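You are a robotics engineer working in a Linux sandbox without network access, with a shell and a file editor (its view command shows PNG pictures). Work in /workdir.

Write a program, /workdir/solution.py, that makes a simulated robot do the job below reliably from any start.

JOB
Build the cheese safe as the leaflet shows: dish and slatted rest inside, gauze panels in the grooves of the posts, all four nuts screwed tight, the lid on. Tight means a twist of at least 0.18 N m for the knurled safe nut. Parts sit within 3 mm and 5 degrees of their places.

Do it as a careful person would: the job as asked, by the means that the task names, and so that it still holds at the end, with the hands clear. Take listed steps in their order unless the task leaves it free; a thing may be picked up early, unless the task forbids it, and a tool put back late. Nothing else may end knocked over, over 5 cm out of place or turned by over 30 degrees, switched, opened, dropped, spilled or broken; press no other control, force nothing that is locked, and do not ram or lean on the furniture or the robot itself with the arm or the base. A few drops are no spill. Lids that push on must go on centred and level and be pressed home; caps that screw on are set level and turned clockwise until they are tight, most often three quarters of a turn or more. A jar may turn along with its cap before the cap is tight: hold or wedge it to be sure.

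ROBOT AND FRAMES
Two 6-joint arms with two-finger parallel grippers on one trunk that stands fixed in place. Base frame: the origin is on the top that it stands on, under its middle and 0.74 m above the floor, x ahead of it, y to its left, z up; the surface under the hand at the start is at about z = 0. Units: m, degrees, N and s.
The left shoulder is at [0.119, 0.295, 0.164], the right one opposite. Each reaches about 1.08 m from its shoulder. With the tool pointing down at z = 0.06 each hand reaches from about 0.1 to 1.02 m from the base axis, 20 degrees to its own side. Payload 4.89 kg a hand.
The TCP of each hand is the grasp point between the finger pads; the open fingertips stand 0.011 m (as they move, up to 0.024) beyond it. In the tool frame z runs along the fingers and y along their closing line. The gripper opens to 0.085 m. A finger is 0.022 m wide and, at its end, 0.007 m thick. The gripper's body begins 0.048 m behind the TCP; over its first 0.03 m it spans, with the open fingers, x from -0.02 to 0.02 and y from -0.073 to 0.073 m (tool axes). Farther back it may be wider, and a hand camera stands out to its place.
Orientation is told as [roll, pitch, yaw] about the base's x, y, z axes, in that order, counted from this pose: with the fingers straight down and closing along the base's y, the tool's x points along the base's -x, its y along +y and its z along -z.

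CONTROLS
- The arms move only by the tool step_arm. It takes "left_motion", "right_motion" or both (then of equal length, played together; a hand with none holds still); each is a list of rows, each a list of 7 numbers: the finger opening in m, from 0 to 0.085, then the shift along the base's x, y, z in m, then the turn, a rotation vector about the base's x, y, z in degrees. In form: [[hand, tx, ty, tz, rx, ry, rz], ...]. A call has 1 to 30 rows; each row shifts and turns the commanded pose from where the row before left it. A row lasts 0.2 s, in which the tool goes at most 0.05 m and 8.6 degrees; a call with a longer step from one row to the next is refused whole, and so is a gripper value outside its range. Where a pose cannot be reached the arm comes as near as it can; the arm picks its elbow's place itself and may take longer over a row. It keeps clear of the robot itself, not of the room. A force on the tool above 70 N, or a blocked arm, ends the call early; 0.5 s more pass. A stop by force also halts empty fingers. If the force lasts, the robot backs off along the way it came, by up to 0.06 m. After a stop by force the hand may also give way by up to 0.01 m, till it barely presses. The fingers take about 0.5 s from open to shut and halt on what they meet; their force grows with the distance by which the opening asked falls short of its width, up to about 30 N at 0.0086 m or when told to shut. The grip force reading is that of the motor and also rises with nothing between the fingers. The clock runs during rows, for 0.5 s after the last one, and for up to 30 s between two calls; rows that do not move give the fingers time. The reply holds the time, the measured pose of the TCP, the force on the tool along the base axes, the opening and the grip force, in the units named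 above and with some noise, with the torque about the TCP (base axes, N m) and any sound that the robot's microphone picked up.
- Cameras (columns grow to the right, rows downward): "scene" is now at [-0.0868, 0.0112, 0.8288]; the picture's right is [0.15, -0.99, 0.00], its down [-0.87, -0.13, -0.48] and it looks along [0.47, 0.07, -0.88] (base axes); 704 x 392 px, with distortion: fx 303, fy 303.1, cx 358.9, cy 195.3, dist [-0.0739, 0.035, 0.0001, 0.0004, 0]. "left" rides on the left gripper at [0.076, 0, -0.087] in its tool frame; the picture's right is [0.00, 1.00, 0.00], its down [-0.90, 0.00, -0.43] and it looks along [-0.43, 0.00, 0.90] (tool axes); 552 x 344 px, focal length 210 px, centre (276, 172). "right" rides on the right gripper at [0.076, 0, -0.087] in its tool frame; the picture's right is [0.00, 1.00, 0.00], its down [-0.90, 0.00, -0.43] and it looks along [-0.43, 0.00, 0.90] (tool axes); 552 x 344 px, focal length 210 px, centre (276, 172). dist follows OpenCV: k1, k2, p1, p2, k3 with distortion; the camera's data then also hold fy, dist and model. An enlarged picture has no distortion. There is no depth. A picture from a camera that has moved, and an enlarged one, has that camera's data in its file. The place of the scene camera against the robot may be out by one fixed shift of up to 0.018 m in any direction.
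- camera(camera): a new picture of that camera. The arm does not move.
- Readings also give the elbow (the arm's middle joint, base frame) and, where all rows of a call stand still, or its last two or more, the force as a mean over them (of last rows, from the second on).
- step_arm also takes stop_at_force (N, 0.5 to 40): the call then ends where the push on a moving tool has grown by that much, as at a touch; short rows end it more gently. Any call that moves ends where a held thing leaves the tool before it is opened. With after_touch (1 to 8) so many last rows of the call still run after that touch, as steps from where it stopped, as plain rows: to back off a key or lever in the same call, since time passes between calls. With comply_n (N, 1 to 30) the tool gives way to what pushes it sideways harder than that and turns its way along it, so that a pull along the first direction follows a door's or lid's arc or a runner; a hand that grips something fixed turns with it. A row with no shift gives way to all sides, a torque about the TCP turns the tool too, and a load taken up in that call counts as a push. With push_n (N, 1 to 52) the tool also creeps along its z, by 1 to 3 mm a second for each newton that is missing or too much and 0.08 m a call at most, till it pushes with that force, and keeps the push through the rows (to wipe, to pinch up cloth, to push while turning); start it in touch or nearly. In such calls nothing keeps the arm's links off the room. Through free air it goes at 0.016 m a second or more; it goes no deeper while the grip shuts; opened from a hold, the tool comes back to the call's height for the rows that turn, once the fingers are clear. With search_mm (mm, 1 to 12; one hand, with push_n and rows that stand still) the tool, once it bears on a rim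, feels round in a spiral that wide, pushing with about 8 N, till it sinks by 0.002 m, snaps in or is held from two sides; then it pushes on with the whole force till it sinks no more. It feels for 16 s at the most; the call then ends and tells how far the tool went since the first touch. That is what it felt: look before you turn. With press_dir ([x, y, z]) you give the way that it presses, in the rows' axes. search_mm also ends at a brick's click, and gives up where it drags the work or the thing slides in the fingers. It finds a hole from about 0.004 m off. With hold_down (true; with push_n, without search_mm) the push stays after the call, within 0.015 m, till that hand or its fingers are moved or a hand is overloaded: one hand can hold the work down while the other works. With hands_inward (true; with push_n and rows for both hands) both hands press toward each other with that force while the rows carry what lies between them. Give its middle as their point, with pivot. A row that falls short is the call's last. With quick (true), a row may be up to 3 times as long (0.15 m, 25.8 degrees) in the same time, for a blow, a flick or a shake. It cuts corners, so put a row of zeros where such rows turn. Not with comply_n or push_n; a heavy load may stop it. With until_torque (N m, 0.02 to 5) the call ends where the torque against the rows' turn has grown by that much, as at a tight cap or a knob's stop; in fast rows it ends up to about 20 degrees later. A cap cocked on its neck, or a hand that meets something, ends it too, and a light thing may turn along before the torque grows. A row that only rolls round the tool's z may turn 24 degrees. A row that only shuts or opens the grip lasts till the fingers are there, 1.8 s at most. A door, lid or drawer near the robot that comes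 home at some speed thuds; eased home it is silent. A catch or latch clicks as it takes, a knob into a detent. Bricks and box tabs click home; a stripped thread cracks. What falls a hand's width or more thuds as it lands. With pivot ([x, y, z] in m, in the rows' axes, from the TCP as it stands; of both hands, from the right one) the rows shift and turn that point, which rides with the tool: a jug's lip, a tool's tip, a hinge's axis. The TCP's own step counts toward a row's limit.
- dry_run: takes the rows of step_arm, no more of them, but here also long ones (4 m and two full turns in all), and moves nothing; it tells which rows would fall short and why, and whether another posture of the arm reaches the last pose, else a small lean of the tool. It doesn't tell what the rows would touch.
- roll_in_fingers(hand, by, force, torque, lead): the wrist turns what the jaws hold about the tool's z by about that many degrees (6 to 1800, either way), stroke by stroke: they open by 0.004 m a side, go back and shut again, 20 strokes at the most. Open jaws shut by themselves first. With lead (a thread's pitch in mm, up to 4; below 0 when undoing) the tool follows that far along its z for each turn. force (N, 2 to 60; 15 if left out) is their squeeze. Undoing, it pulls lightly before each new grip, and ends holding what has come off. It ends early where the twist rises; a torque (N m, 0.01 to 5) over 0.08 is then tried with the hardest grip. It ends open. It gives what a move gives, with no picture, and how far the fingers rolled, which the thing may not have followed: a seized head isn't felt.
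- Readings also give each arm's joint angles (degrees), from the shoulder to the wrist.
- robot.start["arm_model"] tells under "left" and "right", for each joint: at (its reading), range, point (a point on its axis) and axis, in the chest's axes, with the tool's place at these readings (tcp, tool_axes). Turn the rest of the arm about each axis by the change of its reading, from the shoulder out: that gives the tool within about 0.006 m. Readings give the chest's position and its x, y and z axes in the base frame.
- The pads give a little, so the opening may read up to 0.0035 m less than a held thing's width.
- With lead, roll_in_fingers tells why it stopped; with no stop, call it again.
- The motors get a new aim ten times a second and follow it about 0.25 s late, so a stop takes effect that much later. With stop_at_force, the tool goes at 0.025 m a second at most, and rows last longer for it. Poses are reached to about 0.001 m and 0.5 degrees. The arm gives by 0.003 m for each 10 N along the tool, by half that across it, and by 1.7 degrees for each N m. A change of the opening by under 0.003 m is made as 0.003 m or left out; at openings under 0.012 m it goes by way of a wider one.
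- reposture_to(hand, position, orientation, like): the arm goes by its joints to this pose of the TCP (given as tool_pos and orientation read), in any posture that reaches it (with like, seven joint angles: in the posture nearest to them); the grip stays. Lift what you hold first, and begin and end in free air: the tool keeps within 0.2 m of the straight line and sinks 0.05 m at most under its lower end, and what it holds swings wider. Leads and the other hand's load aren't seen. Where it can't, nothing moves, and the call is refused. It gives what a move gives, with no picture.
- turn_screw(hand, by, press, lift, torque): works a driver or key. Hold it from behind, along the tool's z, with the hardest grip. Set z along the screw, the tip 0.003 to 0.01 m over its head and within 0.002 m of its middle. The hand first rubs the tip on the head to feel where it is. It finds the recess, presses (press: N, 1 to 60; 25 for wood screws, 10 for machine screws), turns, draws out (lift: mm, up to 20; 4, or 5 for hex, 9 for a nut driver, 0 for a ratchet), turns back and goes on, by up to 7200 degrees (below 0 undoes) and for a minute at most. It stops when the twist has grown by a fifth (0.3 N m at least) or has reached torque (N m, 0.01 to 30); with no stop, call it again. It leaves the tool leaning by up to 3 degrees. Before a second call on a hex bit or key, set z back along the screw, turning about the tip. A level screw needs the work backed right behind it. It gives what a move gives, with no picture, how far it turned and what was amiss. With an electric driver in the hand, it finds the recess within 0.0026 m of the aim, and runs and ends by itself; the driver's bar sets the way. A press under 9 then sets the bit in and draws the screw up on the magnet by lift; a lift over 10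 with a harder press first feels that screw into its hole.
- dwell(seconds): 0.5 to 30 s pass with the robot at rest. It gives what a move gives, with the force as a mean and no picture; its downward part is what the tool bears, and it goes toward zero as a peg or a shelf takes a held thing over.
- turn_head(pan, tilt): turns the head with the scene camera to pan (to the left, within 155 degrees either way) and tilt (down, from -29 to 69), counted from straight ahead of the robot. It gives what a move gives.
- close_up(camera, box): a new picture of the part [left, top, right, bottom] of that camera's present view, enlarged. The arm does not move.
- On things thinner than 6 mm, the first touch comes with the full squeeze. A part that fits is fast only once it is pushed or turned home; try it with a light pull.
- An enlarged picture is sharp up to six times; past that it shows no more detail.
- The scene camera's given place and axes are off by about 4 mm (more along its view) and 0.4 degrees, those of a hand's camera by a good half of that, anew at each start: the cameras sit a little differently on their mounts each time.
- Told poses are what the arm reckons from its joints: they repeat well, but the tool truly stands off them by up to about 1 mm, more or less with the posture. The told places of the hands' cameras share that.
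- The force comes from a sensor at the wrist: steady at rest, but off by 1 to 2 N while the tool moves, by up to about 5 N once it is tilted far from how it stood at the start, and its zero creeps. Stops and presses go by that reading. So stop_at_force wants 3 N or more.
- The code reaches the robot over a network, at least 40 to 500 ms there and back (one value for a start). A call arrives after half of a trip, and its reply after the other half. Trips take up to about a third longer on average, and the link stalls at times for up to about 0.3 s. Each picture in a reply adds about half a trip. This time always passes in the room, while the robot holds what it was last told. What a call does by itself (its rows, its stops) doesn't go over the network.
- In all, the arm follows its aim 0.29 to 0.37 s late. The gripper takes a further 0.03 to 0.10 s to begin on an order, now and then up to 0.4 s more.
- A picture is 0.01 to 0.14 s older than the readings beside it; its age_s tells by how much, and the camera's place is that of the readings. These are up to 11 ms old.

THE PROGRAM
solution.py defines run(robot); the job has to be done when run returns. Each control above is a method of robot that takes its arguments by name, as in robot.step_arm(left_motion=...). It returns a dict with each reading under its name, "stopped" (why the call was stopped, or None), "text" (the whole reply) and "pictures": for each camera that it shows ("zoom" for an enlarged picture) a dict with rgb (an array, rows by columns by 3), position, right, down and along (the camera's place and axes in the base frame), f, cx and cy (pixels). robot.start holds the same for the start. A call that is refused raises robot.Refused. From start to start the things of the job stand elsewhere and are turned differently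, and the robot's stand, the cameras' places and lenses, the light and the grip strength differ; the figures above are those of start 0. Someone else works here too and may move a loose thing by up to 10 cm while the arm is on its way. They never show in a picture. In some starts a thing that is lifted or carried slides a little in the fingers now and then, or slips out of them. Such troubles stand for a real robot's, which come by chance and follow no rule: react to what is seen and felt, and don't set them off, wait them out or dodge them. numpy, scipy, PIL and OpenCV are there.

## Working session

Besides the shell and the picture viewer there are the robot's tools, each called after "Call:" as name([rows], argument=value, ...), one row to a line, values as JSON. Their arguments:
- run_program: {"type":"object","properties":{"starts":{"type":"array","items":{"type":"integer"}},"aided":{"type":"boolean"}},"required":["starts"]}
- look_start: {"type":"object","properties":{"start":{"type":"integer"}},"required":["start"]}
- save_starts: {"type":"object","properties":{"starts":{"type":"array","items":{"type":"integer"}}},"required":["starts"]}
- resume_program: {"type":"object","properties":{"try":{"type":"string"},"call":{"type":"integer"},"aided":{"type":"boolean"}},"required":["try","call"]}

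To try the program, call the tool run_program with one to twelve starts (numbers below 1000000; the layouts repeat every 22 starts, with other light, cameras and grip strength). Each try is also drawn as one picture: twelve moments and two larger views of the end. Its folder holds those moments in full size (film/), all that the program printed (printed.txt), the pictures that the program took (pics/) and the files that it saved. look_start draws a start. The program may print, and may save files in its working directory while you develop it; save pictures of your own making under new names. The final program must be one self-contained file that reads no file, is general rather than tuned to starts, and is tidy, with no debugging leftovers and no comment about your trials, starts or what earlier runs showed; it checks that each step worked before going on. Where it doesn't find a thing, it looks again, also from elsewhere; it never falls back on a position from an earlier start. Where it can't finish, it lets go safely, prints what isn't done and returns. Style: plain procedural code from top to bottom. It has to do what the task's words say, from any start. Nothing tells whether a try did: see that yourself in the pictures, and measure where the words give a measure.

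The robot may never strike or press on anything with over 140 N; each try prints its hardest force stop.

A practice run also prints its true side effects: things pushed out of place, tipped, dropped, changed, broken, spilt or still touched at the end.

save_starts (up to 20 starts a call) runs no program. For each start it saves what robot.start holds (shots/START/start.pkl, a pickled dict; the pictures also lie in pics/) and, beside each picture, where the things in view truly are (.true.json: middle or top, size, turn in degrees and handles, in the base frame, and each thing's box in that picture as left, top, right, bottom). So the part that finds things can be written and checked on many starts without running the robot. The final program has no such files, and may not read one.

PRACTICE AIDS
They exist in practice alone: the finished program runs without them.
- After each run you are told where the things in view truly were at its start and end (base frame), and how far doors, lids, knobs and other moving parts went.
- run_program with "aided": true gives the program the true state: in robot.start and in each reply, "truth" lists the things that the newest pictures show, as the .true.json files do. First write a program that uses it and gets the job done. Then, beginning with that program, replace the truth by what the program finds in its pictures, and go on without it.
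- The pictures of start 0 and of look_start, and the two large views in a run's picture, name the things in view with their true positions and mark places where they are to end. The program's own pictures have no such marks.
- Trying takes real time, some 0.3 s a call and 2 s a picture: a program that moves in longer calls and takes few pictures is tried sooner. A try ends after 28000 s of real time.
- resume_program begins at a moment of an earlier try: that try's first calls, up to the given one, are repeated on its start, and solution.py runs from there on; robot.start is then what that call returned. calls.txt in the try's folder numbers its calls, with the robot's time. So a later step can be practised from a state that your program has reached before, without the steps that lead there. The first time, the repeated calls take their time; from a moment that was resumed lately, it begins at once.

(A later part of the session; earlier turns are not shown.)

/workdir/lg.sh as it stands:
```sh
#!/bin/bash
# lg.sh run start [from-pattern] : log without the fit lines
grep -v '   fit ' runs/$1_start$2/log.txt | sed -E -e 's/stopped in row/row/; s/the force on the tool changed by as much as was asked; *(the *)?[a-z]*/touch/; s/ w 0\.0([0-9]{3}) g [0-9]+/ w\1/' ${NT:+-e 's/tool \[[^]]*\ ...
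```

```bash
cd /workdir; for s in 186 179 239 241; do echo == $s; W=190 ./lg.sh 036 $s MODE | grep -v -E "option|inspected|spots|kept|side view|entry|seated|placed|held post|lined up|plan post|grasp post" | head -48; done
```

```text
== 186
 129.8 MODE True short
 145.9 closed tool [274.3 385.8 125.5 | 0.3 -1.4 -0.3] F [-0.3, -0.2, 0.8] T [0.11, -0.04, 0.01] w240
 169.8 STOP row 6 (left hand): touch tool [470.8 55.4 252.5 | 0.5 -1.3 0.1] F [-0.4, -0.2, 1.3] T [0.02, -0.07, 0.0] w240 
 187.7 STOP row 9 (left hand): touch tool [471.2 55.6 132.8 | 0.4 -1.2 0.1] F [-0.5, 0.1, 1.2] T [-0.02, -0.04, -0.02] w240 
 189.4 STOP row 4 (left hand): touch tool [471.1 55.6 132.8 | 0.4 -1.2 0.1] F [-0.2, 0.2, 1.2] T [-0.03, -0.02, -0.01] w240 
 193.4 CHECKPOINT post 4 done call 81 wall 833 cpu 14
 213.2 closed tool [275.9 446.2 126.3 | 0.2 -17.1 89.8] F [0.4, -0.8, 1.1] T [0.0, 0.03, 0.03] w240
 247.8 STOP row 10 (left hand): touch [342.4 54.9 133.6 | 0.2 -17.4 0.7] F [-0.1, 0.0, 1.6] T [-0.04, 0.0, -0.01] w240 
 249.4 STOP row 3 (left hand): touch tool [342.3 54.9 133.6 | 0.2 -17.4 0.7] F [0.1, 0.1, 1.6] T [-0.03, 0.02, -0.01] w240 
 253.3 CHECKPOINT post 5 done call 112 wall 1175 cpu 18
 256.2 plan short 2 cost 0.24 [0.0 0.0 116.4 | 0.0 0.0 0.0]
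 270.9 at grasp short 2 [0.5 -0.1 -0.3 | -0.1 -0.1 0.3] tool [355.3 414.9 125.0 | -1.5 -0.1 89.6] F [-0.2, 0.1, 1.2] T [-0.01, -0.02, 0.0] w224
 272.4 closed tool [355.5 414.9 125.1 | -1.4 -0.1 89.8] F [-2.0, 0.8, 1.3] T [0.0, 0.15, 0.05] w061
 277.7 DROPPED short 2 [359.7 407.3 161.4 | -1.7 0.3 89.8]
 277.7 TROUBLE dropped
 277.7 CHECKPOINT trouble short 2 call 123 wall 1272 cpu 19
 310.3 LOCATED short 2 [0.299 0.409 0.022] tilt 88 TRUE [([0.299, 0.409, 0.022], -90.0, 91)]
 341.1 scoop plan short 2 cost 2.97 [-69.9 0.0 21.8 | -0.0 90.0 0.0] under [264.9 351.9 39.2 | 55.0 -2.3 -0.5] lift [-0.002  0.032  0.058]
 355.4 at grasp short 2 [1.0 0.5 0.3 | 0.3 0.2 -0.1] tool [264.2 340.5 39.1 | 54.7 -1.7 -0.4] F [0.9, -2.2, 0.8] T [-0.02, 0.11, 0.13] w301
 360.6 scooped tool [261.2 385.1 98.1 | 54.7 -1.7 -0.4] F [0.6, -2.0, -0.2] T [0.06, 0.06, 0.08] w301
 362.2 closed tool [261.2 385.0 98.1 | 54.7 -1.7 -0.9] F [0.8, -2.0, 0.1] T [0.04, 0.09, 0.1] w000
 366.3 TROUBLE the fingers did not get hold of the short 2
 366.3 CHECKPOINT trouble short 2 call 168 wall 1618 cpu 38
 402.0 LOCATED short 2 [0.303 0.441 0.023] tilt 89 TRUE [([0.302, 0.441, 0.022], -100.0, 91)]
 432.6 scoop plan short 2 cost 3.36 [-69.9 0.0 70.8 | -0.0 90.0 0.0] under [310.5 389.3 41.5 | 35.0 -0.6 -9.3] lift [0.009 0.058 0.085]
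 444.9 at grasp short 2 [0.3 0.6 -0.2 | -0.0 -0.1 -0.5] tool [307.4 379.0 42.2 | 34.9 -1.5 -9.0] F [0.5, -1.3, 1.2] T [-0.02, 0.11, 0.07] w301
 451.4 scooped tool [317.4 447.9 125.3 | 35.0 -1.5 -9.0] F [0.3, -1.3, 1.1] T [-0.03, 0.07, 0.04] w301
 452.8 closed tool [317.4 447.5 125.2 | 34.6 -1.5 -8.9] F [0.2, -2.7, 1.0] T [-0.22, 0.07, 0.1] w064
 459.1 Traceback (most recent call last):
TypeError: can't multiply sequence by non-int of type 'numpy.bool'
 459.1 CHECKPOINT failed call 212 wall 2004 cpu 56
== 179
 135.6 MODE True short
 152.9 closed tool [274.3 287.3 123.4 | 0.3 -0.9 -89.8] F [-0.1, -0.1, 0.4] T [0.01, -0.09, 0.0] w239
 185.7 STOP row 9 (left hand): touch tool [469.9 146.9 130.5 | 0.4 -0.7 0.5] F [-0.4, 0.0, 0.6] T [-0.05, -0.06, 0.0] w239 
 187.3 STOP row 3 (left hand): touch tool [469.9 146.8 130.5 | 0.4 -0.7 0.5] F [-0.1, -0.3, 0.6] T [0.01, -0.03, 0.0] w239 
 191.2 CHECKPOINT post 4 done call 81 wall 772 cpu 16
 209.7 closed tool [274.6 351.4 125.1 | -0.3 -1.2 90.1] F [-0.1, -0.2, 0.6] T [0.01, 0.01, -0.01] w239
 236.2 STOP row 6 (left hand): touch tool [347.2 145.8 252.2 | -0.1 -1.0 -89.3] F [-0.1, -0.1, 0.6] T [0.0, -0.04, 0.01] w239 
 253.9 STOP row 10 (left hand): touch [346.8 146.4 132.3 | -0.1 -1.0 -89.3] F [-0.8, -0.3, 1.0] T [-0.02, -0.05, 0.0] w239 
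 255.5 STOP row 4 (left hand): touch tool [346.8 146.3 132.3 | -0.1 -1.0 -89.3] F [-0.9, -0.2, 0.8] T [-0.02, -0.11, 0.0] w239 
 259.4 CHECKPOINT post 5 done call 114 wall 1169 cpu 20
 262.1 plan short 2 cost 0.27 [0.0 0.0 116.4 | 0.0 0.0 0.0]
 278.9 at grasp short 2 [0.4 0.1 0.4 | -0.1 0.2 0.2] tool [354.8 315.4 123.6 | -0.4 -0.1 90.1] F [0.3, -0.2, 0.2] T [0.01, 0.04, 0.01] w216
 280.4 closed tool [354.7 315.4 123.7 | -0.7 0.1 90.5] F [0.0, 0.1, 0.5] T [-0.04, 0.05, 0.0] w059
 286.0 DROPPED short 2 [360.0 310.2 124.7 | -0.5 -0.6 86.0]
 286.0 TROUBLE dropped
 286.0 CHECKPOINT trouble short 2 call 125 wall 1281 cpu 22
 318.1 LOCATED short 2 [0.299 0.315 0.022] tilt 88 TRUE [([0.299, 0.315, 0.022], -90.0, 91)]
 379.4 LOCATED short 2 [0.299 0.315 0.021] tilt 88 TRUE [([0.299, 0.315, 0.022], -90.0, 91)]
 416.0 STUCK short 2 [244.5 315.5 19.2 | -88.2 0.4 -90.3]
 416.0 CHECKPOINT stuck short 2 call 200 wall 1775 cpu 61
 420.6 plan short 3 cost 0.20 [0.0 0.0 116.4 | 0.0 0.0 0.0]
 433.0 at grasp short 3 [0.6 0.4 0.2 | -0.0 0.1 -0.2] tool [354.5 453.3 124.0 | -0.2 -0.2 90.3] F [-0.5, -0.3, 0.0] T [0.03, -0.08, 0.01] w220
 434.4 closed tool [354.5 453.3 124.1 | -0.2 -0.2 90.3] F [-0.3, -0.4, 0.4] T [0.05, -0.07, 0.0] w059
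 439.4 DROPPED short 3 [358.1 461.4 94.8 | -0.3 -0.3 90.2]
 439.4 TROUBLE dropped
 439.4 CHECKPOINT trouble short 3 call 213 wall 1867 cpu 62
 474.6 LOCATED short 3 [0.323 0.46  0.059] tilt 38 TRUE [([0.323, 0.459, 0.06], -90.0, 39)]
 511.5 scoop plan short 3 cost 2.10 [-64.9 0.0 54.5 | 180.0 -90.0 0.0] under [335.1 512.6 68.9 | -54.8 51.8 0.8] lift [ 0.049 -0.031  0.034]
 524.8 at grasp short 3 [0.1 0.5 0.9 | 0.3 -0.1 0.2] tool [333.0 528.0 70.5 | -54.9 50.9 0.9] F [1.8, 2.5, 0.2] T [-0.14, 0.08, -0.02] w301
 530.2 scooped tool [382.0 480.1 104.4 | -54.8 51.1 1.2] F [0.2, 1.4, -1.4] T [-0.06, 0.19, 0.06] w324
 531.8 closed tool [381.5 480.7 104.6 | -55.2 51.3 1.0] F [1.6, 2.1, 0.3] T [-0.06, 0.46, 0.27] w160
 535.9 TROUBLE the fingers did not get hold of the short 3
 535.9 CHECKPOINT trouble short 3 call 260 wall 2237 cpu 86
 569.1 LOCATED short 3 [0.277 0.325 0.022] tilt 89 TRUE [([0.277, 0.325, 0.022], -111.0, 91)]
 599.8 scoop plan short 3 cost 3.16 [-64.9 0.0 21.8 | -0.0 90.0 0.0] under [230.2 292.9 35.0 | 35.0 -0.6 -20.6] lift [0.02  0.055 0.086]
 612.2 STOP row 14 (left hand): touch [223.6 280.1 37.1 | 34.9 -1.5 -20.7] F [0.2, -1.1, 2.0] T [0.15, 0.01, 0.02] w295 
 613.9 at grasp short 3 [1.0 -0.7 -4.8 | -0.1 -0.2 0.0] tool [222.9 279.2 38.2 | 34.9 -1.6 -20.7] F [0.2, -1.5, 0.2] T [0.15, 0.01, 0.01] w301
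 616.3 TROUBLE the fingers did not get round the short 3
 616.3 CHECKPOINT trouble short 3 call 303 wall 2516 cpu 105
 647.9 LOCATED short 3 [0.277 0.325 0.021] tilt 88 TRUE [([0.277, 0.325, 0.022], -111.0, 91)]
 679.9 scoop plan short 3 cost 2.89 [-64.9 0.0 21.8 | -0.0 90.0 0.0] under [229.4 293.4 33.8 | 35.0 -1.9 -20.5] lift [0.018 0.056 0.086]
 691.4 STOP row 14 (left hand): touch [223.1 280.5 37.5 | 35.1 -1.9 -20.6] F [0.1, -1.0, 1.4] T [0.14, -0.04, -0.02] w295 
 693.0 at grasp short 3 [1.1 -0.4 -5.1 | -0.4 0.0 -0.1] tool [222.5 279.7 38.7 | 35.1 -1.9 -20.6] F [0.0, -1.5, 0.1] T [0.17, -0.03, 0.0] w301
 695.4 TROUBLE the fingers did not get round the short 3
 695.4 CHECKPOINT trouble short 3 call 346 wall 2814 cpu 124
 726.1 LOCATED short 3 [0.277 0.325 0.022] tilt 88 TRUE [([0.277, 0.325, 0.022], -111.0, 91)]
 726.1 FAKE DONE short
== 239
 130.5 MODE True short
 146.3 closed tool [224.4 185.7 124.8 | -0.2 -1.5 -0.1] F [-0.3, 0.1, 0.2] T [-0.02, -0.06, -0.01] w240
 176.9 STOP row 8 (left hand): touch tool [348.8 -146.9 131.1 | -0.5 -0.9 -89.0] F [0.5, -0.9, 0.3] T [-0.01, 0.0, -0.01] w240 
 178.5 STOP row 4 (left hand): touch tool [348.8 -147.0 131.1 | -0.5 -0.9 -89.0] F [0.6, -0.1, 0.7] T [-0.05, 0.03, -0.01] w240 
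 182.3 CHECKPOINT post 4 done call 80 wall 755 cpu 16
 199.7 closed tool [224.2 252.1 124.3 | 0.0 -1.0 -0.1] F [-0.4, 0.6, 2.5] T [-0.07, 0.02, 0.01] w240
 222.8 STOP row 6 (left hand): touch tool [472.3 -145.1 250.9 | 0.2 -0.7 0.9] F [-0.2, 0.6, 1.2] T [-0.11, -0.05, -0.02] w240 
 240.4 STOP row 10 (left hand): touch [472.3 -145.0 130.7 | 0.3 -0.9 0.8] F [0.0, -0.1, 1.0] T [-0.06, -0.01, -0.01] w240 
 242.1 STOP row 4 (left hand): touch tool [472.3 -145.1 130.7 | 0.3 -0.9 0.8] F [-0.3, 0.2, 1.3] T [-0.07, -0.06, -0.01] w240 
 245.8 CHECKPOINT post 5 done call 113 wall 1145 cpu 20
 248.3 plan short 2 cost 0.31 [0.0 0.0 116.4 | 0.0 0.0 180.0]
 262.3 at grasp short 2 [-0.0 0.8 -0.4 | -0.0 0.2 0.4] tool [306.0 215.9 124.0 | 0.1 0.2 -90.5] F [0.1, 0.2, 0.5] T [-0.04, 0.01, 0.0] w224
 263.7 closed tool [305.9 215.9 124.0 | 0.0 0.2 -90.5] F [-0.1, -0.2, 0.3] T [0.06, 0.07, 0.01] w060
 268.6 DROPPED short 2 [306.5 218.7 118.2 | -0.4 -0.0 89.9]
 268.6 TROUBLE dropped
 268.6 CHECKPOINT trouble short 2 call 124 wall 1249 cpu 21
 301.3 LOCATED short 2 [0.249 0.218 0.022] tilt 89 TRUE [([0.249, 0.218, 0.022], -91.0, 91)]
 332.9 scoop plan short 2 cost 2.74 [69.9 0.0 70.8 | 180.0 90.0 0.0] under [264.6 160.4 39.6 | 55.0 -1.1 -0.7] lift [-0.001  0.032  0.059]
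 347.5 at grasp short 2 [0.2 -1.0 -0.4 | 0.3 -0.2 0.1] tool [263.9 149.0 38.5 | 54.5 -1.3 -0.8] F [1.1, 1.6, 2.8] T [-0.33, 0.03, -0.01] w296
 352.7 scooped tool [262.1 193.8 96.7 | 54.9 -1.6 -0.8] F [0.9, 2.3, -0.2] T [-0.24, 0.13, 0.1] w300
 354.7 closed tool [262.1 193.8 96.6 | 54.8 -1.6 -0.8] F [0.7, 2.7, 0.1] T [-0.29, 0.11, 0.08] w060
 357.5 Traceback (most recent call last):
TypeError: can't multiply sequence by non-int of type 'numpy.bool'
 357.5 CHECKPOINT failed call 170 wall 1615 cpu 40
== 241
 120.1 MODE False long
 121.5 plan long 0 cost 0.94 [-4.5 0.0 117.8 | 0.0 -15.0 0.0]
 132.5 at grasp long 0 [0.0 -0.4 -0.1 | -0.0 -0.3 -0.0] tool [325.8 330.4 126.5 | 2.2 -15.1 89.5] F [0.2, 0.4, -0.1] T [-0.06, 0.02, 0.05] w220
 133.7 closed tool [326.0 330.4 126.5 | 2.0 -15.1 89.6] F [1.4, -0.2, 0.1] T [0.06, -0.07, 0.11] w060
 140.6 DROPPED long 0 [398.1 261.3 203.3 | 1.8 0.2 36.7]
 140.6 TROUBLE dropped
 140.6 CHECKPOINT trouble long 0 call 60 wall 564 cpu 15
 162.9 LOCATED long 0 [0.442 0.207 0.016] tilt 86 TRUE [([0.442, 0.207, 0.016], -129.0, 86)]
 209.6 LOCATED long 0 [0.441 0.206 0.016] tilt 86 TRUE [([0.442, 0.207, 0.016], -129.0, 86)]
 239.9 STUCK long 0 [399.0 240.3 11.9 | -85.8 -3.1 -128.8]
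 239.9 CHECKPOINT stuck long 0 call 135 wall 933 cpu 45
 244.8 plan long 1 cost 0.94 [-4.5 0.0 117.8 | 0.0 -15.0 0.0]
 248.6 TROUBLE the long 1 is not where it was
 248.6 CHECKPOINT trouble long 1 call 141 wall 962 cpu 46
 272.8 LOCATED long 1 [0.385 0.335 0.061] tilt 7 TRUE [([0.384, 0.335, 0.063], -90.0, 7)]
 279.5 plan long 1 cost 1.17 [-4.5 0.0 117.8 | 0.0 -15.0 0.0]
 288.6 at grasp long 1 [0.6 -0.0 0.4 | -0.2 -0.1 0.2] tool [376.7 330.6 124.1 | -6.6 -14.8 91.7] F [0.7, 0.1, 0.5] T [-0.06, 0.08, 0.07] w220
 289.8 closed tool [376.8 330.6 124.3 | -6.7 -14.8 91.8] F [1.3, 0.2, 1.0] T [-0.09, 0.0, 0.1] w060
 293.8 DROPPED long 1 [389.8 336.2 41.0 | -6.5 0.2 90.0]
 293.8 TROUBLE dropped
 293.8 CHECKPOINT trouble long 1 call 167 wall 1194 cpu 60
 317.8 LOCATED long 1 [0.395 0.335 0.061] tilt 7 TRUE [([0.395, 0.335, 0.063], -90.0, 7)]
 323.9 plan long 1 cost 1.66 [-4.5 0.0 117.8 | 0.0 -15.0 0.0]
 334.6 at grasp long 1 [0.1 -0.8 0.9 | 0.0 0.1 -0.1] tool [403.8 331.3 123.7 | 7.7 -14.7 88.0] F [0.2, 0.7, -0.6] T [-0.08, 0.03, 0.05] w220
 335.8 closed tool [403.4 331.3 123.8 | 7.6 -15.0 88.1] F [0.0, 0.8, -0.5] T [-0.07, -0.01, 0.08] w060
 337.8 SLIP long 1 tool [403.6 331.3 156.9 | 7.6 -15.0 88.0] F [0.0, 0.1, -1.4] T [0.02, 0.03, 0.01] w000 row 8 (left hand): the held thing left the tool;  None
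 337.8 TROUBLE the long 1 slipped out of the fingers
 337.8 CHECKPOINT trouble long 1 call 194 wall 1430 cpu 73
 362.1 LOCATED long 1 [0.396 0.336 0.062] tilt 7 TRUE [([0.396, 0.336, 0.063], -90.0, 7)]
 368.6 plan long 1 cost 1.51 [-4.5 0.0 117.8 | 0.0 -15.0 0.0]
 379.8 at grasp long 1 [-0.1 0.4 -0.7 | -0.0 -0.3 0.2] tool [403.4 331.5 125.5 | 9.2 -15.0 87.5] F [0.3, 0.0, -0.7] T [0.02, 0.04, 0.05] w220
 381.0 closed tool [404.0 331.4 125.5 | 8.8 -15.0 87.8] F [1.4, 0.4, -0.5] T [-0.03, -0.08, 0.11] w060
 387.1 DROPPED long 1 [412.0 325.3 203.3 | 8.2 0.3 70.7]
 387.1 TROUBLE dropped
 387.1 CHECKPOINT trouble long 1 call 222 wall 1691 cpu 88
 411.6 LOCATED long 1 [0.429 0.327 0.022] tilt 87 TRUE [([0.428, 0.327, 0.022], -82.0, 92)]
 441.2 STUCK long 1 [482.7 334.0 19.2 | -87.4 -0.2 97.7]
 441.2 CHECKPOINT stuck long 1 call 261 wall 1911 cpu 105
 443.8 LEEWAY 0.004
 466.9 STUCK long 0 [399.0 240.3 11.9 | -85.8 -3.1 -128.8]
 466.9 CHECKPOINT stuck long 0 call 285 wall 2097 cpu 111
 492.6 STUCK long 1 [482.7 334.0 19.2 | -87.4 -0.2 97.7]
 492.6 CHECKPOINT stuck long 1 call 309 wall 2282 cpu 116
 495.3 LEEWAY 0.009
 517.3 STUCK long 0 [399.0 240.3 11.9 | -85.8 -3.1 -128.8]
 517.3 CHECKPOINT stuck long 0 call 333 wall 2471 cpu 121
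 539.1 scoop plan long 1 cost 3.70 [-102.9 0.0 70.8 | 180.0 -90.0 0.0] under [424.5 242.8 40.2 | 35.0 2.6 7.8] lift [-0.005  0.087  0.14 ]
 549.2 STOP row 12 (left hand): touch [425.9 228.0 48.1 | 34.7 2.2 7.6] F [0.4, 0.4, 0.3] T [0.07, 0.03, 0.05] w300 
```

```bash
cd /workdir && ls && wc -l src/*.py && cat build.sh && cat lg.sh
```

```text
__pycache__
build.sh
core.py
core0.py
dev.py
ed.py
exp
lg.sh
lib0.py
mont.py
nuts_tab.py
pics
reach_nuts.py
runs
shots
solution.py
src
src_018
src_022
src_026
src_030
src_035
start0
t1.py
t10.py
t11.py
t12.py
t13.py
t14.py
t15.py
t16.py
t17.py
t18.py
t19.py
t2.py
t20.py
t21.py
t22.py
t23.py
t24.py
t25.py
t26.py
t27.py
t28.py
t29.py
t3.py
t30.py
t31.py
t32.py
t4.py
t5.py
t6.py
t7.py
t8.py
t9.py
t_col.py
tab.py
v
why.py
   104 src/a_head.py
   179 src/b_shapes.py
   365 src/c_arm.py
   456 src/d_see.py
   275 src/e_find.py
   459 src/f_hand.py
   234 src/g_steps.py
    31 src/z_run.py
  2103 total
#!/bin/bash
# usage: build.sh [experiment file]; with CP=path/to/cp.pkl the state is embedded as BLOB. Without arguments: final file.
cat src/[a-y]_*.py > core0.py
cat core0.py exp/devlog.py | sed 's/^LOG = open("log.txt", "w")/import sys; LOG = sys.stdout/' > core.py
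if [ -n "$1" ]; then
  cat core0.py exp/devlog.py "$@" > solution.py
  if [ -n "$CP" ]; then python3 -c "
import sys,base64,zlib
print('BLOB = %r' % base64.b64encode(zlib.compress(open('$CP','rb').read())))" >> solution.py; fi
else cat core0.py src/z_run.py | grep -v -E '^\s*(log|checkpoint)\(|# dev$' > solution.py; fi
python3 -m py_compile solution.py
#!/bin/bash
# lg.sh run start [from-pattern] : log without the fit lines
grep -v '   fit ' runs/$1_start$2/log.txt | sed -E -e 's/stopped in row/row/; s/the force on the tool changed by as much as was asked; *(the *)?[a-z]*/touch/; s/ w 0\.0([0-9]{3}) g [0-9]+/ w\1/' ${NT:+-e 's/tool \[[^]]*\] //'} | awk -v p="$3" 'p==""||f||$0~p{f=1;print}' | grep -v -E '^  +[A-Za-z^~]|^Trace|^$' | cut -c1-${W:-200}
```

```bash
cd /workdir && cat src/f_hand.py
```

```text
# ---------------------------------------------------------------- choosing a grasp

ANY_WAY, STEEPEST, SCOOP_OPENING = range(0, 360, 20), 72, 0.03
LEANS = [0] + [sign * lean for lean in (15, 28, 40, 52, 65, 80, 95, 110, 125, 140, 155, 170) for sign in (-1, 1)]

# For each kind: points between the pads, the usual one first, how far the fingertips go beyond them, the part's width
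# there, the opening for the approach, and the hand's possible turns about the part.
GRIPS = {
    "dish": ([(0, 0, 0.0145)], 0.006, 0.042, 0.058, ANY_WAY),
    "rest": ([(0, 0, 0.040)], 0.007, 0.018, 0.026, (0, 180)),
    "post": ([(0, 0, z) for z in (0.102, 0.08, 0.058)], 0.010, 0.024, 0.040, (0, 90, 180, 270)),
    "long": ([(x, 0, 0.101) for x in (0, 0.05, -0.05)] + [(x, 0, z) for x in (0.076, -0.076) for z in (0.097, 0.055)],
             0.009, 0.006, 0.022, (0, 180)),
    "short": ([(x, 0, 0.101) for x in (0, 0.022, -0.022)] + [(x, 0, z) for x in (0.043, -0.043) for z in (0.097, 0.055)],
              0.009, 0.006, 0.022, (0, 180)),
    "frame": ([(0, 0.0625, 0.006), (0, -0.0625, 0.006)], 0.008, 0.035, 0.043, (0, 180)),
    "lid": ([(0, 0, 0.036)], 0.010, 0.026, 0.044, (0, 90, 180, 270)),
    "nut": ([(0, 0, 0.0105)], 0.0075, 0.0265, 0.038, ANY_WAY),
}


def grasp_pose(kind, point, yaw, lean, back=0.0):
    """The tool's pose in the part's axes."""
    _, beyond, width, _, _ = GRIPS[kind]
    R = pointing(yaw, lean)
    beyond -= back + 0.008 * min(abs(np.sin(np.radians(lean))), 0.6)
    return pose(turn(yaw * Z) @ point - (tip_reach(width) - beyond) * R[:, 2], R)


def backed_off(T, by):
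    """A tool pose farther up, in a direction that keeps the fingers on either side of what is between them."""
    return shifted(T, by * unit(Z - T[2, 1] * T[:3, 1]))


def awkwardness(hand, T):
    """The cost of a tool pose: nothing for fingers down with the last joint in its middle, without end when out of reach."""
    lean = angle_between(T[:3, 2], -Z)
    p = lean < STEEPEST and posture(hand, T)
    return lean / 50 + abs(p["roll"]) / 400 if p and abs(p["roll"]) < ROLL_LIMIT - 8 else np.inf


def cramp(hand, T, width, rise, ignore):
    """The cost of little room round the hand at a pose and on its way up from there; without end where it would touch."""
    room = clearance(hand, [T], width, ignore, load=False) + 0.01
    if room > 0.0105:
        room = min(room, clearance(hand, [backed_off(T, h) for h in (0.02, rise / 2, rise)], width, ignore, load=False) + 0.004)
    return max(0.02 - room, 0) * 60 if room > 0.0105 else np.inf


def best_place(hand, kind, grasp, places, rise):
    """Of a part's possible places, the number of the one that the hand reaches best with this grasp, and its cost."""
    best = (np.inf, None)
    for cost, k in sorted((awkwardness(hand, place @ grasp), k) for k, place in enumerate(places)):
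        if cost < best[0]:
            best = min(best, (cost + cramp(hand, places[k] @ grasp, GRIPS[kind][2] + 0.009, rise, []), k), key=lambda b: b[0])
    return best


def whim():
    """A chance cost that grows with each miss, so that a grasp which has failed is not tried for ever."""
    return now["missed"] * now["chance"].random()


def can_reach(hand, T):
    """Whether the hand has a clear way to a grasp."""
    way = route(hand, backed_off(T, 0.04))
    return way is not None and is_taken(hand, way + [backed_off(T, -0.002)])


def plan_grasp(hand, name, places, rise):
    """The best grasp with which the hand can both take the part where it is and set it in one of these places, or None."""
    kind = things[name]["kind"]
    points, _, _, wide, yaws = GRIPS[kind]
    parts = [things[name]["pose"]] + ([things[name]["pose"] @ OVERTURNS[kind]] if kind in OVERTURNS else [])
    body, queue = placed(SHAPES[kind]["solids"], np.eye(4)), []
    ways_up = {tuple(np.round(place[2, :3], 1)): place[:3, :3] for place in places}.values()
    for part, point, yaw, lean, back in itertools.product(parts, points, yaws, LEANS, (0, 0.0025, 0.005)):
        grasp = grasp_pose(kind, point, yaw, lean, back)
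        blind = kind == "long" and lean > -15
        unusual = np.linalg.norm(np.abs(point) - np.abs(points[0]))
        to_take = awkwardness(hand, part @ grasp) + 150 * back + lean / 500 + 1.5 * blind + 40 * unusual + whim()
        to_set = min(angle_between(up @ grasp[:3, 2], -Z) for up in ways_up) if to_take < np.inf else 90
        if to_set < STEEPEST:
            heapq.heappush(queue, (to_take + to_set / 50, len(queue), to_take, grasp, part))
    while queue and queue[0][0] < np.inf:
        cost, number, to_take, grasp, part = heapq.heappop(queue)
        if to_take is None:
            log("plan", name, "cost %.2f" % cost, show(grasp @ pose(R=DOWN)))
            if can_reach(hand, part @ grasp):
                things[name]["pose"] = part
                return grasp
        elif solid_gap(moved(grasp, hand_spheres(wide)), body) > 0.0005:
            cost = to_take + cramp(hand, part @ grasp, wide, 0.06, [name])
            if cost < np.inf:
                heapq.heappush(queue, (cost + best_place(hand, kind, grasp, places, rise)[0], number, None, grasp, part))
    return None


def plan_scoop(hand, name):
    """The best way to get a finger under a fallen panel's edge, or None.

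    It is the grasp, the tool's poses beside and under the edge, all in the part's axes, and the shift that tips the panel up.
    """
    part, half = things[name]["pose"], SHAPES[things[name]["kind"]]["solids"][0, 3:6]
    up, options = np.copysign(Y, part[2, 1]), []
    for inward, share, pitch, roll, depth in itertools.product((Z, -Z, X, -X), (0, 0.3, -0.3, 0.6, -0.6), (35, 45, 55), (1, -1), (0.014, 0.009, 0.006)):
        along, ahead = np.cross(up, inward), part[:3, :3] @ inward
        edge, angle = (Z + share * along - inward) * half, pitch + np.degrees(np.arcsin(ahead[2]))
        grasp = pose(edge + (depth - tip_reach(2 * half[1])) * inward, np.c_[roll * along, roll * up, inward])
        under = pose(edge - up * half + 0.0015 * inward, turn(angle * along)) @ shifted(grasp, SCOOP_OPENING / 2 * up - edge)
        beside = shifted(under, -(depth * np.cos(np.radians(angle)) + 0.005) * inward)
        lift = 2 * abs(inward @ half) * (ahead - (part @ under)[:3, 2]) + 0.012 * unit(ahead * (1, 1, 0)) - 0.004 * Z
        cost = awkwardness(hand, part @ under) + angle / 25 - 100 * depth + abs(share) + 12 * abs(inward[0]) * half[0] + whim()
        if 10 < angle < 60 and cost < np.inf:
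            options.append((cost, len(options), grasp, beside, under, lift))
    for cost, _, grasp, beside, under, lift in sorted(options):
        way = [shifted(part @ under, t * lift) for t in (0, 0.5, 1)]
        if clearance(hand, way, ignore=[name]) > 0.0005 and cramp(hand, part @ beside, None, 0.06, [name]) < np.inf and can_reach(hand, part @ beside):
            log("scoop plan", name, "cost %.2f" % cost, show(grasp), "under", show(part @ under @ pose(R=DOWN)), "lift", np.round(lift, 3))
            return grasp, beside, under, lift
    return None


# ---------------------------------------------------------------- taking and setting down

def side_view(hand, name):
    """The idle hand's picture of a held part, set right by where that camera sees the safe. None when it does not see it."""
    safe = things["safe"]["pose"]
    seen, share = fits("safe", safe, [picture(OTHER[hand], bounds("safe", safe, 0.008))], (0.002,) * 3 + (0.15,) * 3, ["safe"])
    if share < 0.8 * GOOD:
        return None
    pic = picture(OTHER[hand], bounds(things[name]["kind"], things[name]["pose"], 0.015))
    pic["told"] = safe @ inverse(seen) @ pic["told"]
    log("side view", show(inverse(safe) @ seen), "%.2f" % share)
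    return pic


def measure_held(hand):
    """Finds how the part sits between the fingers, over the safe: about as before, or, where it has slid, anew."""
    held = now["held"][hand]
    name = held["name"]
    kind, before = things[name]["kind"], things[name]["pose"]
    pics = [pic for pic in (picture(hand, bounds(kind, before, 0.008)), side_view(hand, name)) if pic]
    T, sag, spin = tool(hand), 1.2 if kind in ("frame", "lid") else 0.4, 1.5 if kind == "lid" else 0.3
    options = {"axes": T[:3, :3], "about": apply(T, (0, 0, 0.012))}
    part, share = fits(kind, before, pics, (0.001, 0.0005, 0.001, sag, sag, spin), [name], **options)
    slid, slid_share = fits(kind, before, pics, (0.003, 0.0005, 0.004, sag, 4.0, spin), [name], **options)
    log("held", name, show(inverse(T) @ part @ inverse(held["pose"])), "%.2f" % share, "wide", show(inverse(T) @ slid @ inverse(held["pose"])), "%.2f" % slid_share, "SLID" * int(slid_share > share + 0.03))
    if slid_share > share + (0.03 if len(pics) > 1 else 0.1):
        part, share = slid, slid_share
    if share > 0.8 * GOOD:
        held["pose"], things[name]["pose"] = inverse(T) @ part, part
    keep_pics(name, pics)  # dev


def reach_for(hand, name, grasp):
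    """Brings the open fingers to a pose at a part, after a last look from just above it."""
    first = things[name]["pose"]
    travel(hand, backed_off(first @ grasp, 0.04))
    seen = measure(hand, name, 0.003)
    if seen and apart(first, things[name]["pose"])[0] > 0.0015:
        send(hand, line(tool(hand), backed_off(things[name]["pose"] @ grasp, 0.04)))
        seen = measure(hand, name, 0.0015)
    if not seen:
        raise Missed("the %s is not where it was" % name)
    goal = things[name]["pose"] @ grasp
    send(hand, line(tool(hand), backed_off(goal, 0.036)), still=1)
    if not creep(hand, goal, 0.003, 5.0):
        send(hand, [backed_off(tool(hand), 0.0012)])
    log("at grasp", name, show(inverse(goal) @ tool(hand)), state(hand))
    if apart(tool(hand), goal)[0] > 0.0045:
        send(hand, line(tool(hand), backed_off(goal, 0.04), 0.01))
        raise Missed("the fingers did not get round the %s" % name)


def take_up(hand, name, grasp):
    """Shuts the fingers on the part that lies between them and lifts it."""
    _, _, width, wide, _ = GRIPS[things[name]["kind"]]
    set_grip(hand, 0.0)
    log("closed", state(hand))
    if abs(opening(hand) + 0.0008 - width) > 0.0028:
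        set_grip(hand, wide)
        send(hand, line(tool(hand), backed_off(tool(hand), 0.04), 0.01))
        raise Missed("the fingers did not get hold of the %s" % name)
    between = inverse(tool(hand)) @ things[name]["pose"]
    between[1, 3] -= apply(between, grasp[:3, 3])[1]
    now["held"][hand] = {"name": name, "pose": between, "width": width, "from": things[name]["pose"], "misses": 0}
    lift_clear(hand)


def scoop(hand, name):
    """Slips a finger under the edge of a fallen panel, tips the panel up and takes it. Returns False where there is no way."""
    set_grip(hand, SCOOP_OPENING)
    plan = plan_scoop(hand, name)
    if plan is None:
        return False
    grasp, beside, under, lift = plan
    reach_for(hand, name, beside)
    under = shifted(tool(hand), things[name]["pose"][:3, :3] @ (under - beside)[:3, 3])
    send(hand, line(tool(hand), under, 0.003, ease=False) + line(under, shifted(under, lift), 0.005), still=1, stop_at_force=8.0)
    log("scooped", state(hand))
    things[name]["pose"] = tool(hand) @ inverse(grasp)
    take_up(hand, name, grasp)
    return True


def let_go(hand, rise=0.04):
    """Opens the fingers a little and draws them off upward."""
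    now["held"][hand] = None
    set_grip(hand, opening(hand) + 0.009)
    send(hand, line(tool(hand), backed_off(tool(hand), rise), 0.012))


def spare_places(name, landings):
    """Poses in which a part can rest on the free ground between the robot and the safe."""
    kind, places = things[name]["kind"], []
    others = solids_of([other for other in things if other not in (name, "table")])
    for x, y, yaw, R in itertools.product((0.24, 0.18), (0, -0.1, 0.1), range(0, 360, 45), landings):
        T = pose(R=turn(yaw * Z) @ R)
        corners = bounds(kind, T, 0)
        T = shifted(T, (x, y + site()[1], -corners[:, 2].min()) - corners.mean(0) * (1, 1, 0))
        if solid_gap(moved(T, part_spheres(kind)), others) > 0.02:
            places.append(T)
    return places


def landings_of(kind):
    """The ways up in which a part may be set down: upright, and on its side."""
    return LANDINGS[:1], LANDINGS[4:] if kind in PANELS else LANDINGS[2:]


def put_down(hand, wanted=()):
    """Sets the held part down: at a wanted pose, or where it came from or on free ground, upright if it can, or else right below."""
    held = now["held"][hand]
    spare = [place for landings in landings_of(things[held["name"]]["kind"]) for place in spare_places(held["name"], landings)]
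    spare.sort(key=lambda place: awkwardness(hand, place @ inverse(held["pose"])) + 2 * (tilt_of(place) > 5))
    for place in [*wanted, *[held["from"]] * (tilt_of(held["from"]) < 5), *spare, None]:
        if place is None:
            creep(hand, raised(tool(hand), -tool(hand)[2, 3]), 0.004, 4.0)
            break
        goal = place @ inverse(held["pose"])
        way = clearance(hand, [raised(goal, 0.03)]) > 0 and (route(hand, raised(goal, 0.03)) or detour(hand, raised(goal, 0.03)))
        if way:
            travel(hand, raised(goal, 0.03), way)
            creep(hand, raised(goal, -0.004), 0.003, 4.0)
            break
    let_go(hand)


# ---------------------------------------------------------------- setting a part into the safe

def aim(hand, place, height):
    """The tool pose that has the held part at this height over its place in the safe."""
    return raised(things["safe"]["pose"] @ place, height) @ inverse(now["held"][hand]["pose"])


def miss(hand, place):
    """Where the held part stands against its place, in the place's axes."""
    return inverse(things["safe"]["pose"] @ place) @ things[now["held"][hand]["name"]]["pose"]


def line_up(hand, place, height):
    """Holds the part over its place, measuring both the safe and the part."""
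    travel(hand, aim(hand, place, height + 0.012))
    if measure(hand, "safe", 0.002) is None:
        raise Trouble("the safe is not where it was")
    measure_held(hand)
    send(hand, line(tool(hand), aim(hand, place, height)))
    measure(hand, "safe", 0.001)
    measure_held(hand)
    log("lined up", show(miss(hand, place)), "safe", show(things["safe"]["pose"]))


def sink(hand, place, height):
    """Lowers the held part through free air or along its guides, going on past a light rub."""
    for limit in (8.0, 10.0, 12.0):
        if creep(hand, aim(hand, place, height), 0.005, limit) or miss(hand, place)[2, 3] < height + 0.003:
            return True
    return False


def wiggle(hand, place, radius):
    """Presses lightly and feels round in a spiral."""
    pressed, turns = aim(hand, place, miss(hand, place)[2, 3] - 0.0022), np.arange(28) * np.pi / 5
    send(hand, [shifted(pressed, radius * min(a / 8, 1) * np.array([np.cos(a), np.sin(a), 0])) for a in turns] + [pressed], still=1)


def enter(hand, place, entry):
    """Lowers the held part past the height where it meets a rim; where it lands on the rim, it feels round for the way in."""
    below = max(entry - 0.007, -0.002)
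    for radius in (0.0018, 0.0024, 0.003, 0.004, None):
        through = creep(hand, aim(hand, place, below), 0.0015)
        log("entry %.0f radius" % (entry * 1e3), radius, through, show(miss(hand, place)), state(hand))
        if through or miss(hand, place)[2, 3] < entry - min(0.0032, 0.55 * entry):
            return True
        if radius is None:
            return False
        if radius > 0.002:
            send(hand, [aim(hand, place, entry + 0.004)])
            measure_held(hand)
            creep(hand, aim(hand, place, below), 0.0015)
        wiggle(hand, place, radius)


def green_tip(pic, stile):
    """How far the lower corner of a panel's green end shows off its thought place, along and across the panel."""
    cell = 0.0001
    xs, ys = np.arange(-0.01, 0.006, cell), np.arange(-0.009, 0.009, cell)
    uv = project(pic, apply(stile, np.dstack([*np.meshgrid(xs, ys, indexing="ij"), np.zeros((len(xs), len(ys)))])))
    red, shown = sample(tints(pic)[..., 1], uv), in_frame(uv, 1)
    paint, wood = np.percentile(red[shown], (10, 85)) if shown.mean() > 0.3 else (0, 0)
    _, labels = cv2.connectedComponents(np.uint8((red < (paint + wood) / 2) & shown))
    green = (labels == labels[10, len(ys) // 2]) & (labels > 0)
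    tip = np.count_nonzero(green.sum(1) * cell > 0.004)
    near_tip = green[tip - 9:tip - 3]
    if wood - paint < 0.2 or not 10 < tip < len(xs) - 3 or near_tip.sum(1).max() * cell > 0.0085:
        return np.zeros(3)
    across = ys[near_tip.nonzero()[1]].mean()
    is_end = shown[tip + 2, len(ys) // 2] and apply(inverse(stile), camera_of(pic)[:3, 3])[0] > xs[tip] + 0.002
    return np.array([(xs[tip] + 0.0005) * is_end, across, 0])


def sight_corner(hand, place, corner, entry):
    """Corrects where the held panel is thought to be, from one close picture of its corner and of the post under it."""
    held, safe = now["held"][hand], things["safe"]["pose"]
    end, mouth = np.sign(corner[0]), apply(place, corner + np.sign(corner[0]) * 0.0075 * X + entry * Z)
    stile = things[held["name"]]["pose"] @ pose(corner, yaw=90 - 90 * end)
    pic = picture(hand, apply(safe, mouth + 0.02 * np.array(list(itertools.product((-1, 1), (-1, 1), (0, 1))))))
    post, share = fit("safe", safe, [pic], (0.001, 0.001, 0.0002, 0.01, 0.01, 0.01), ignore=["safe"],
                      keep=lambda points: (np.abs(points - mouth) < (0.014, 0.014, 0.002)).all(1))
    error = stile[:3, :3] @ green_tip(pic, stile) - (post - safe)[:3, 3] * (share > GOOD)
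    log("corner", np.round(1e3 * stile[:3, :3] @ green_tip(pic, stile) @ (safe @ place)[:3, :3], 1), "post", np.round(1e3 * (post - safe)[:3, 3] @ (safe @ place)[:3, :3], 1), "%.2f" % share, "end", end)
    keep_pics("stuck", [pic])  # dev
    things[held["name"]]["pose"] = shifted(things[held["name"]]["pose"], error * (1, 1, 0))
    held["pose"] = inverse(tool(hand)) @ things[held["name"]]["pose"]


def enter_grooves(hand, place, entry):
    """Sets a panel's one corner in its groove, draws that post outward with it, and swings the other corner down.

    Each corner feels from side to side as it goes; after a miss, the second one tries to one side.
    """
    held = now["held"][hand]
    end = np.sign(apply(inverse(held["pose"]), CAMERA[:3, 3])[0])
    corner = end * SHAPES[things[held["name"]]["kind"]]["solids"][0, 3] * X
    tilt = np.degrees(0.0035 / abs(corner[0]))

    def held_at(inset, depth, slope, near=0.0, far=0.0):
        R = turn(np.degrees((near - far) / (2 * corner[0])) * Z) @ turn(end * slope * Y)
        part = pose(corner + (-end * inset, near, entry - depth), R) @ pose(-corner)
        return things["safe"]["pose"] @ place @ part @ inverse(held["pose"])

    send(hand, line(tool(hand), held_at(0.002, -0.004, tilt), 0.005))
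    sight_corner(hand, place, corner, entry)
    sways = np.sin(np.arange(1, 25) * np.pi / 4)
    first = [held_at(0.002, depth, tilt, 0.0017 * sway) for depth, sway in zip(np.linspace(-0.002, 0.0045, 24), sways)]
    over = [held_at(inset, 0.005, tilt) for inset in (0.001, 0, -0.001, -0.0017)]
    if not send(hand, first + over, still=0, stop_at_force=8.0):
        log("first corner False", show(miss(hand, place)), state(hand))
        return False
    aside = (0, 0.0015, -0.0015, 0.0028, -0.0028, 0)[held["misses"]]
    held["misses"] += 1
    second = [held_at(-0.0017, 0.005 + 0.001 * t, tilt * (1 - t), 0, aside + 0.002 * sway) for t, sway in zip(np.linspace(0.05, 0.85, 24), sways)]
    down = [held_at(-0.0008, 0.007, 0), held_at(0, 0.008, 0)]
    ok = send(hand, second + down, still=1, stop_at_force=8.0)
    log("swung", ok, show(miss(hand, place)), state(hand))
    ok = ok and creep(hand, aim(hand, place, entry - 0.02), 0.002, 5.0)
    log("in grooves", ok, show(miss(hand, place)), state(hand))
    return ok


def lower(hand, place, entries):
    """Lowers the held part into its place, slowly at the heights where it enters something."""
    is_panel = things[now["held"][hand]["name"]]["kind"] in PANELS
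    for entry in entries:
        if is_panel and not enter_grooves(hand, place, entry):
            return False
        if not is_panel and not (sink(hand, place, entry + 0.003) and enter(hand, place, entry)):
            return False
    if miss(hand, place)[2, 3] > 0.006 and not sink(hand, place, 0.004):
        return False
    for limit in (4.0, 8.0):
        creep(hand, aim(hand, place, -0.006), limit=limit)
        log("seated", show(miss(hand, place)), state(hand))
        if miss(hand, place)[2, 3] < 0.003:
            return True
        wiggle(hand, place, 0.0015)
    return False


def sits_in(hand, name, place):
    """Whether a picture, from here or from elsewhere, shows the part within a small distance of its place."""
    kind, pics = things[name]["kind"], []
    lean, spin = 0.25 if kind in ("post", *PANELS) else 1.0, 0.001 if kind in ROUND else 1.0
    for _ in range(3):
        measure(hand, "safe", 0.0015)
        there = things["safe"]["pose"] @ place
        pics.append(picture(hand, bounds(kind, there, 0.008)))
        T, share = fits(kind, there, pics[-1:], (0.001, 0.001, 0.002, lean, lean, spin), [name], axes=there[:3, :3])
        log("placed", name, show(inverse(there) @ T), "%.2f" % share)
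        if share > GOOD and np.linalg.norm(middle_of(kind, T) - middle_of(kind, there)) < 0.003 and apart(T, there)[1] < 5:
            things[name]["pose"] = T
            return True
        if len(pics) == 3 or not look_at(hand, middle_of(kind, there), 0.14 + 1.3 * size_of(kind), pics, [name, "safe"]):
            return False


def spin_down(hand, angle):
    """Runs a loose nut down its rod in long strokes of the wrist, ending early where it turns stiffly."""
    wide = now["grip"][hand]
    while angle > 100:
        first, axis = posture(hand, tool(hand))["roll"], tool(hand)[:3, 2]
        forth = [[0.016, 0, 0, 0, 0, 0, 0], [0.016, 0, 0, -0.001, 0, 0, 0]] + [[0.016, 0, 0, 0, *(STROKE / 13 * axis).tolist()]] * 13
        stopped = take_in(now["robot"].step_arm(**{hand + "_motion": forth}, until_torque=0.12))["stopped"]
        turned = first - posture(hand, tool(hand))["roll"]
        log("stroke", "%.0f" % turned, stopped, state(hand))
        angle -= max(turned, 100)
        if stopped and "left the tool" not in stopped:
            return
        if angle > 100:
            back = [[wide, 0, 0, 0, 0, 0, 0], [wide, 0, 0, 0.001, 0, 0, 0]] + [[wide, 0, 0, 0, *(-turned / 13 * axis).tolist()]] * 13
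            take_in(now["robot"].step_arm(**{hand + "_motion": back}))


def round_nut(hand, seat, roll):
    """Brings the open fingers down round the nut on a rod, with the arm's last joint at this angle."""
    set_grip(hand, 0.036)
    grasps = [grasp_pose("nut", (0, 0, 0.0105), yaw, 0, 0.004) for yaw in range(0, 360, 4)]
    grasp = min(grasps, key=lambda grasp: abs(posture(hand, things["safe"]["pose"] @ seat @ grasp)["roll"] - roll))
    travel(hand, raised(things["safe"]["pose"] @ seat @ grasp, 0.03))
    if not measure(hand, "safe", 0.002):
        raise Trouble("the safe is not where it was")
    goal = things["safe"]["pose"] @ seat @ grasp
    send(hand, line(tool(hand), raised(goal, 0.022)), still=0)
    creep(hand, goal, 0.004, 6.0)
    log("at nut", show(inverse(goal) @ tool(hand)), state(hand))


def screw_tight(hand, name, place):
    """Turns a nut that sits on its rod down onto the frame, until it is tight there. Returns its place."""
    seat = raised(place, -NUT_REST)
    round_nut(hand, seat, STROKE / 2)
    spin_down(hand, 6 * STROKE)
    for torque in TWISTS:
        reply = take_in(now["robot"].roll_in_fingers(hand=hand, by=720, force=25, torque=torque, lead=1000 * PITCH))
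        log("rolled", reply.get("fingers rolled"), reply["stopped"], state(hand), reply.get("sound") or "")
        set_grip(hand, 0.04)
        send(hand, line(tool(hand), raised(tool(hand), 0.025), 0.015), still=1)
        if "torque asked for" in (reply["stopped"] or "") and sits_in(hand, name, seat):
            return seat
        round_nut(hand, seat, 0)
    raise Trouble("the %s did not get tight" % name)


def build_in(name, place):
    """Makes a part that sits in its place a piece of the safe's shape."""
    now["built"][name] = (things.pop(name)["kind"], place)
    SHAPES["safe"] = merged([("base", np.eye(4)), *now["built"].values()])
```

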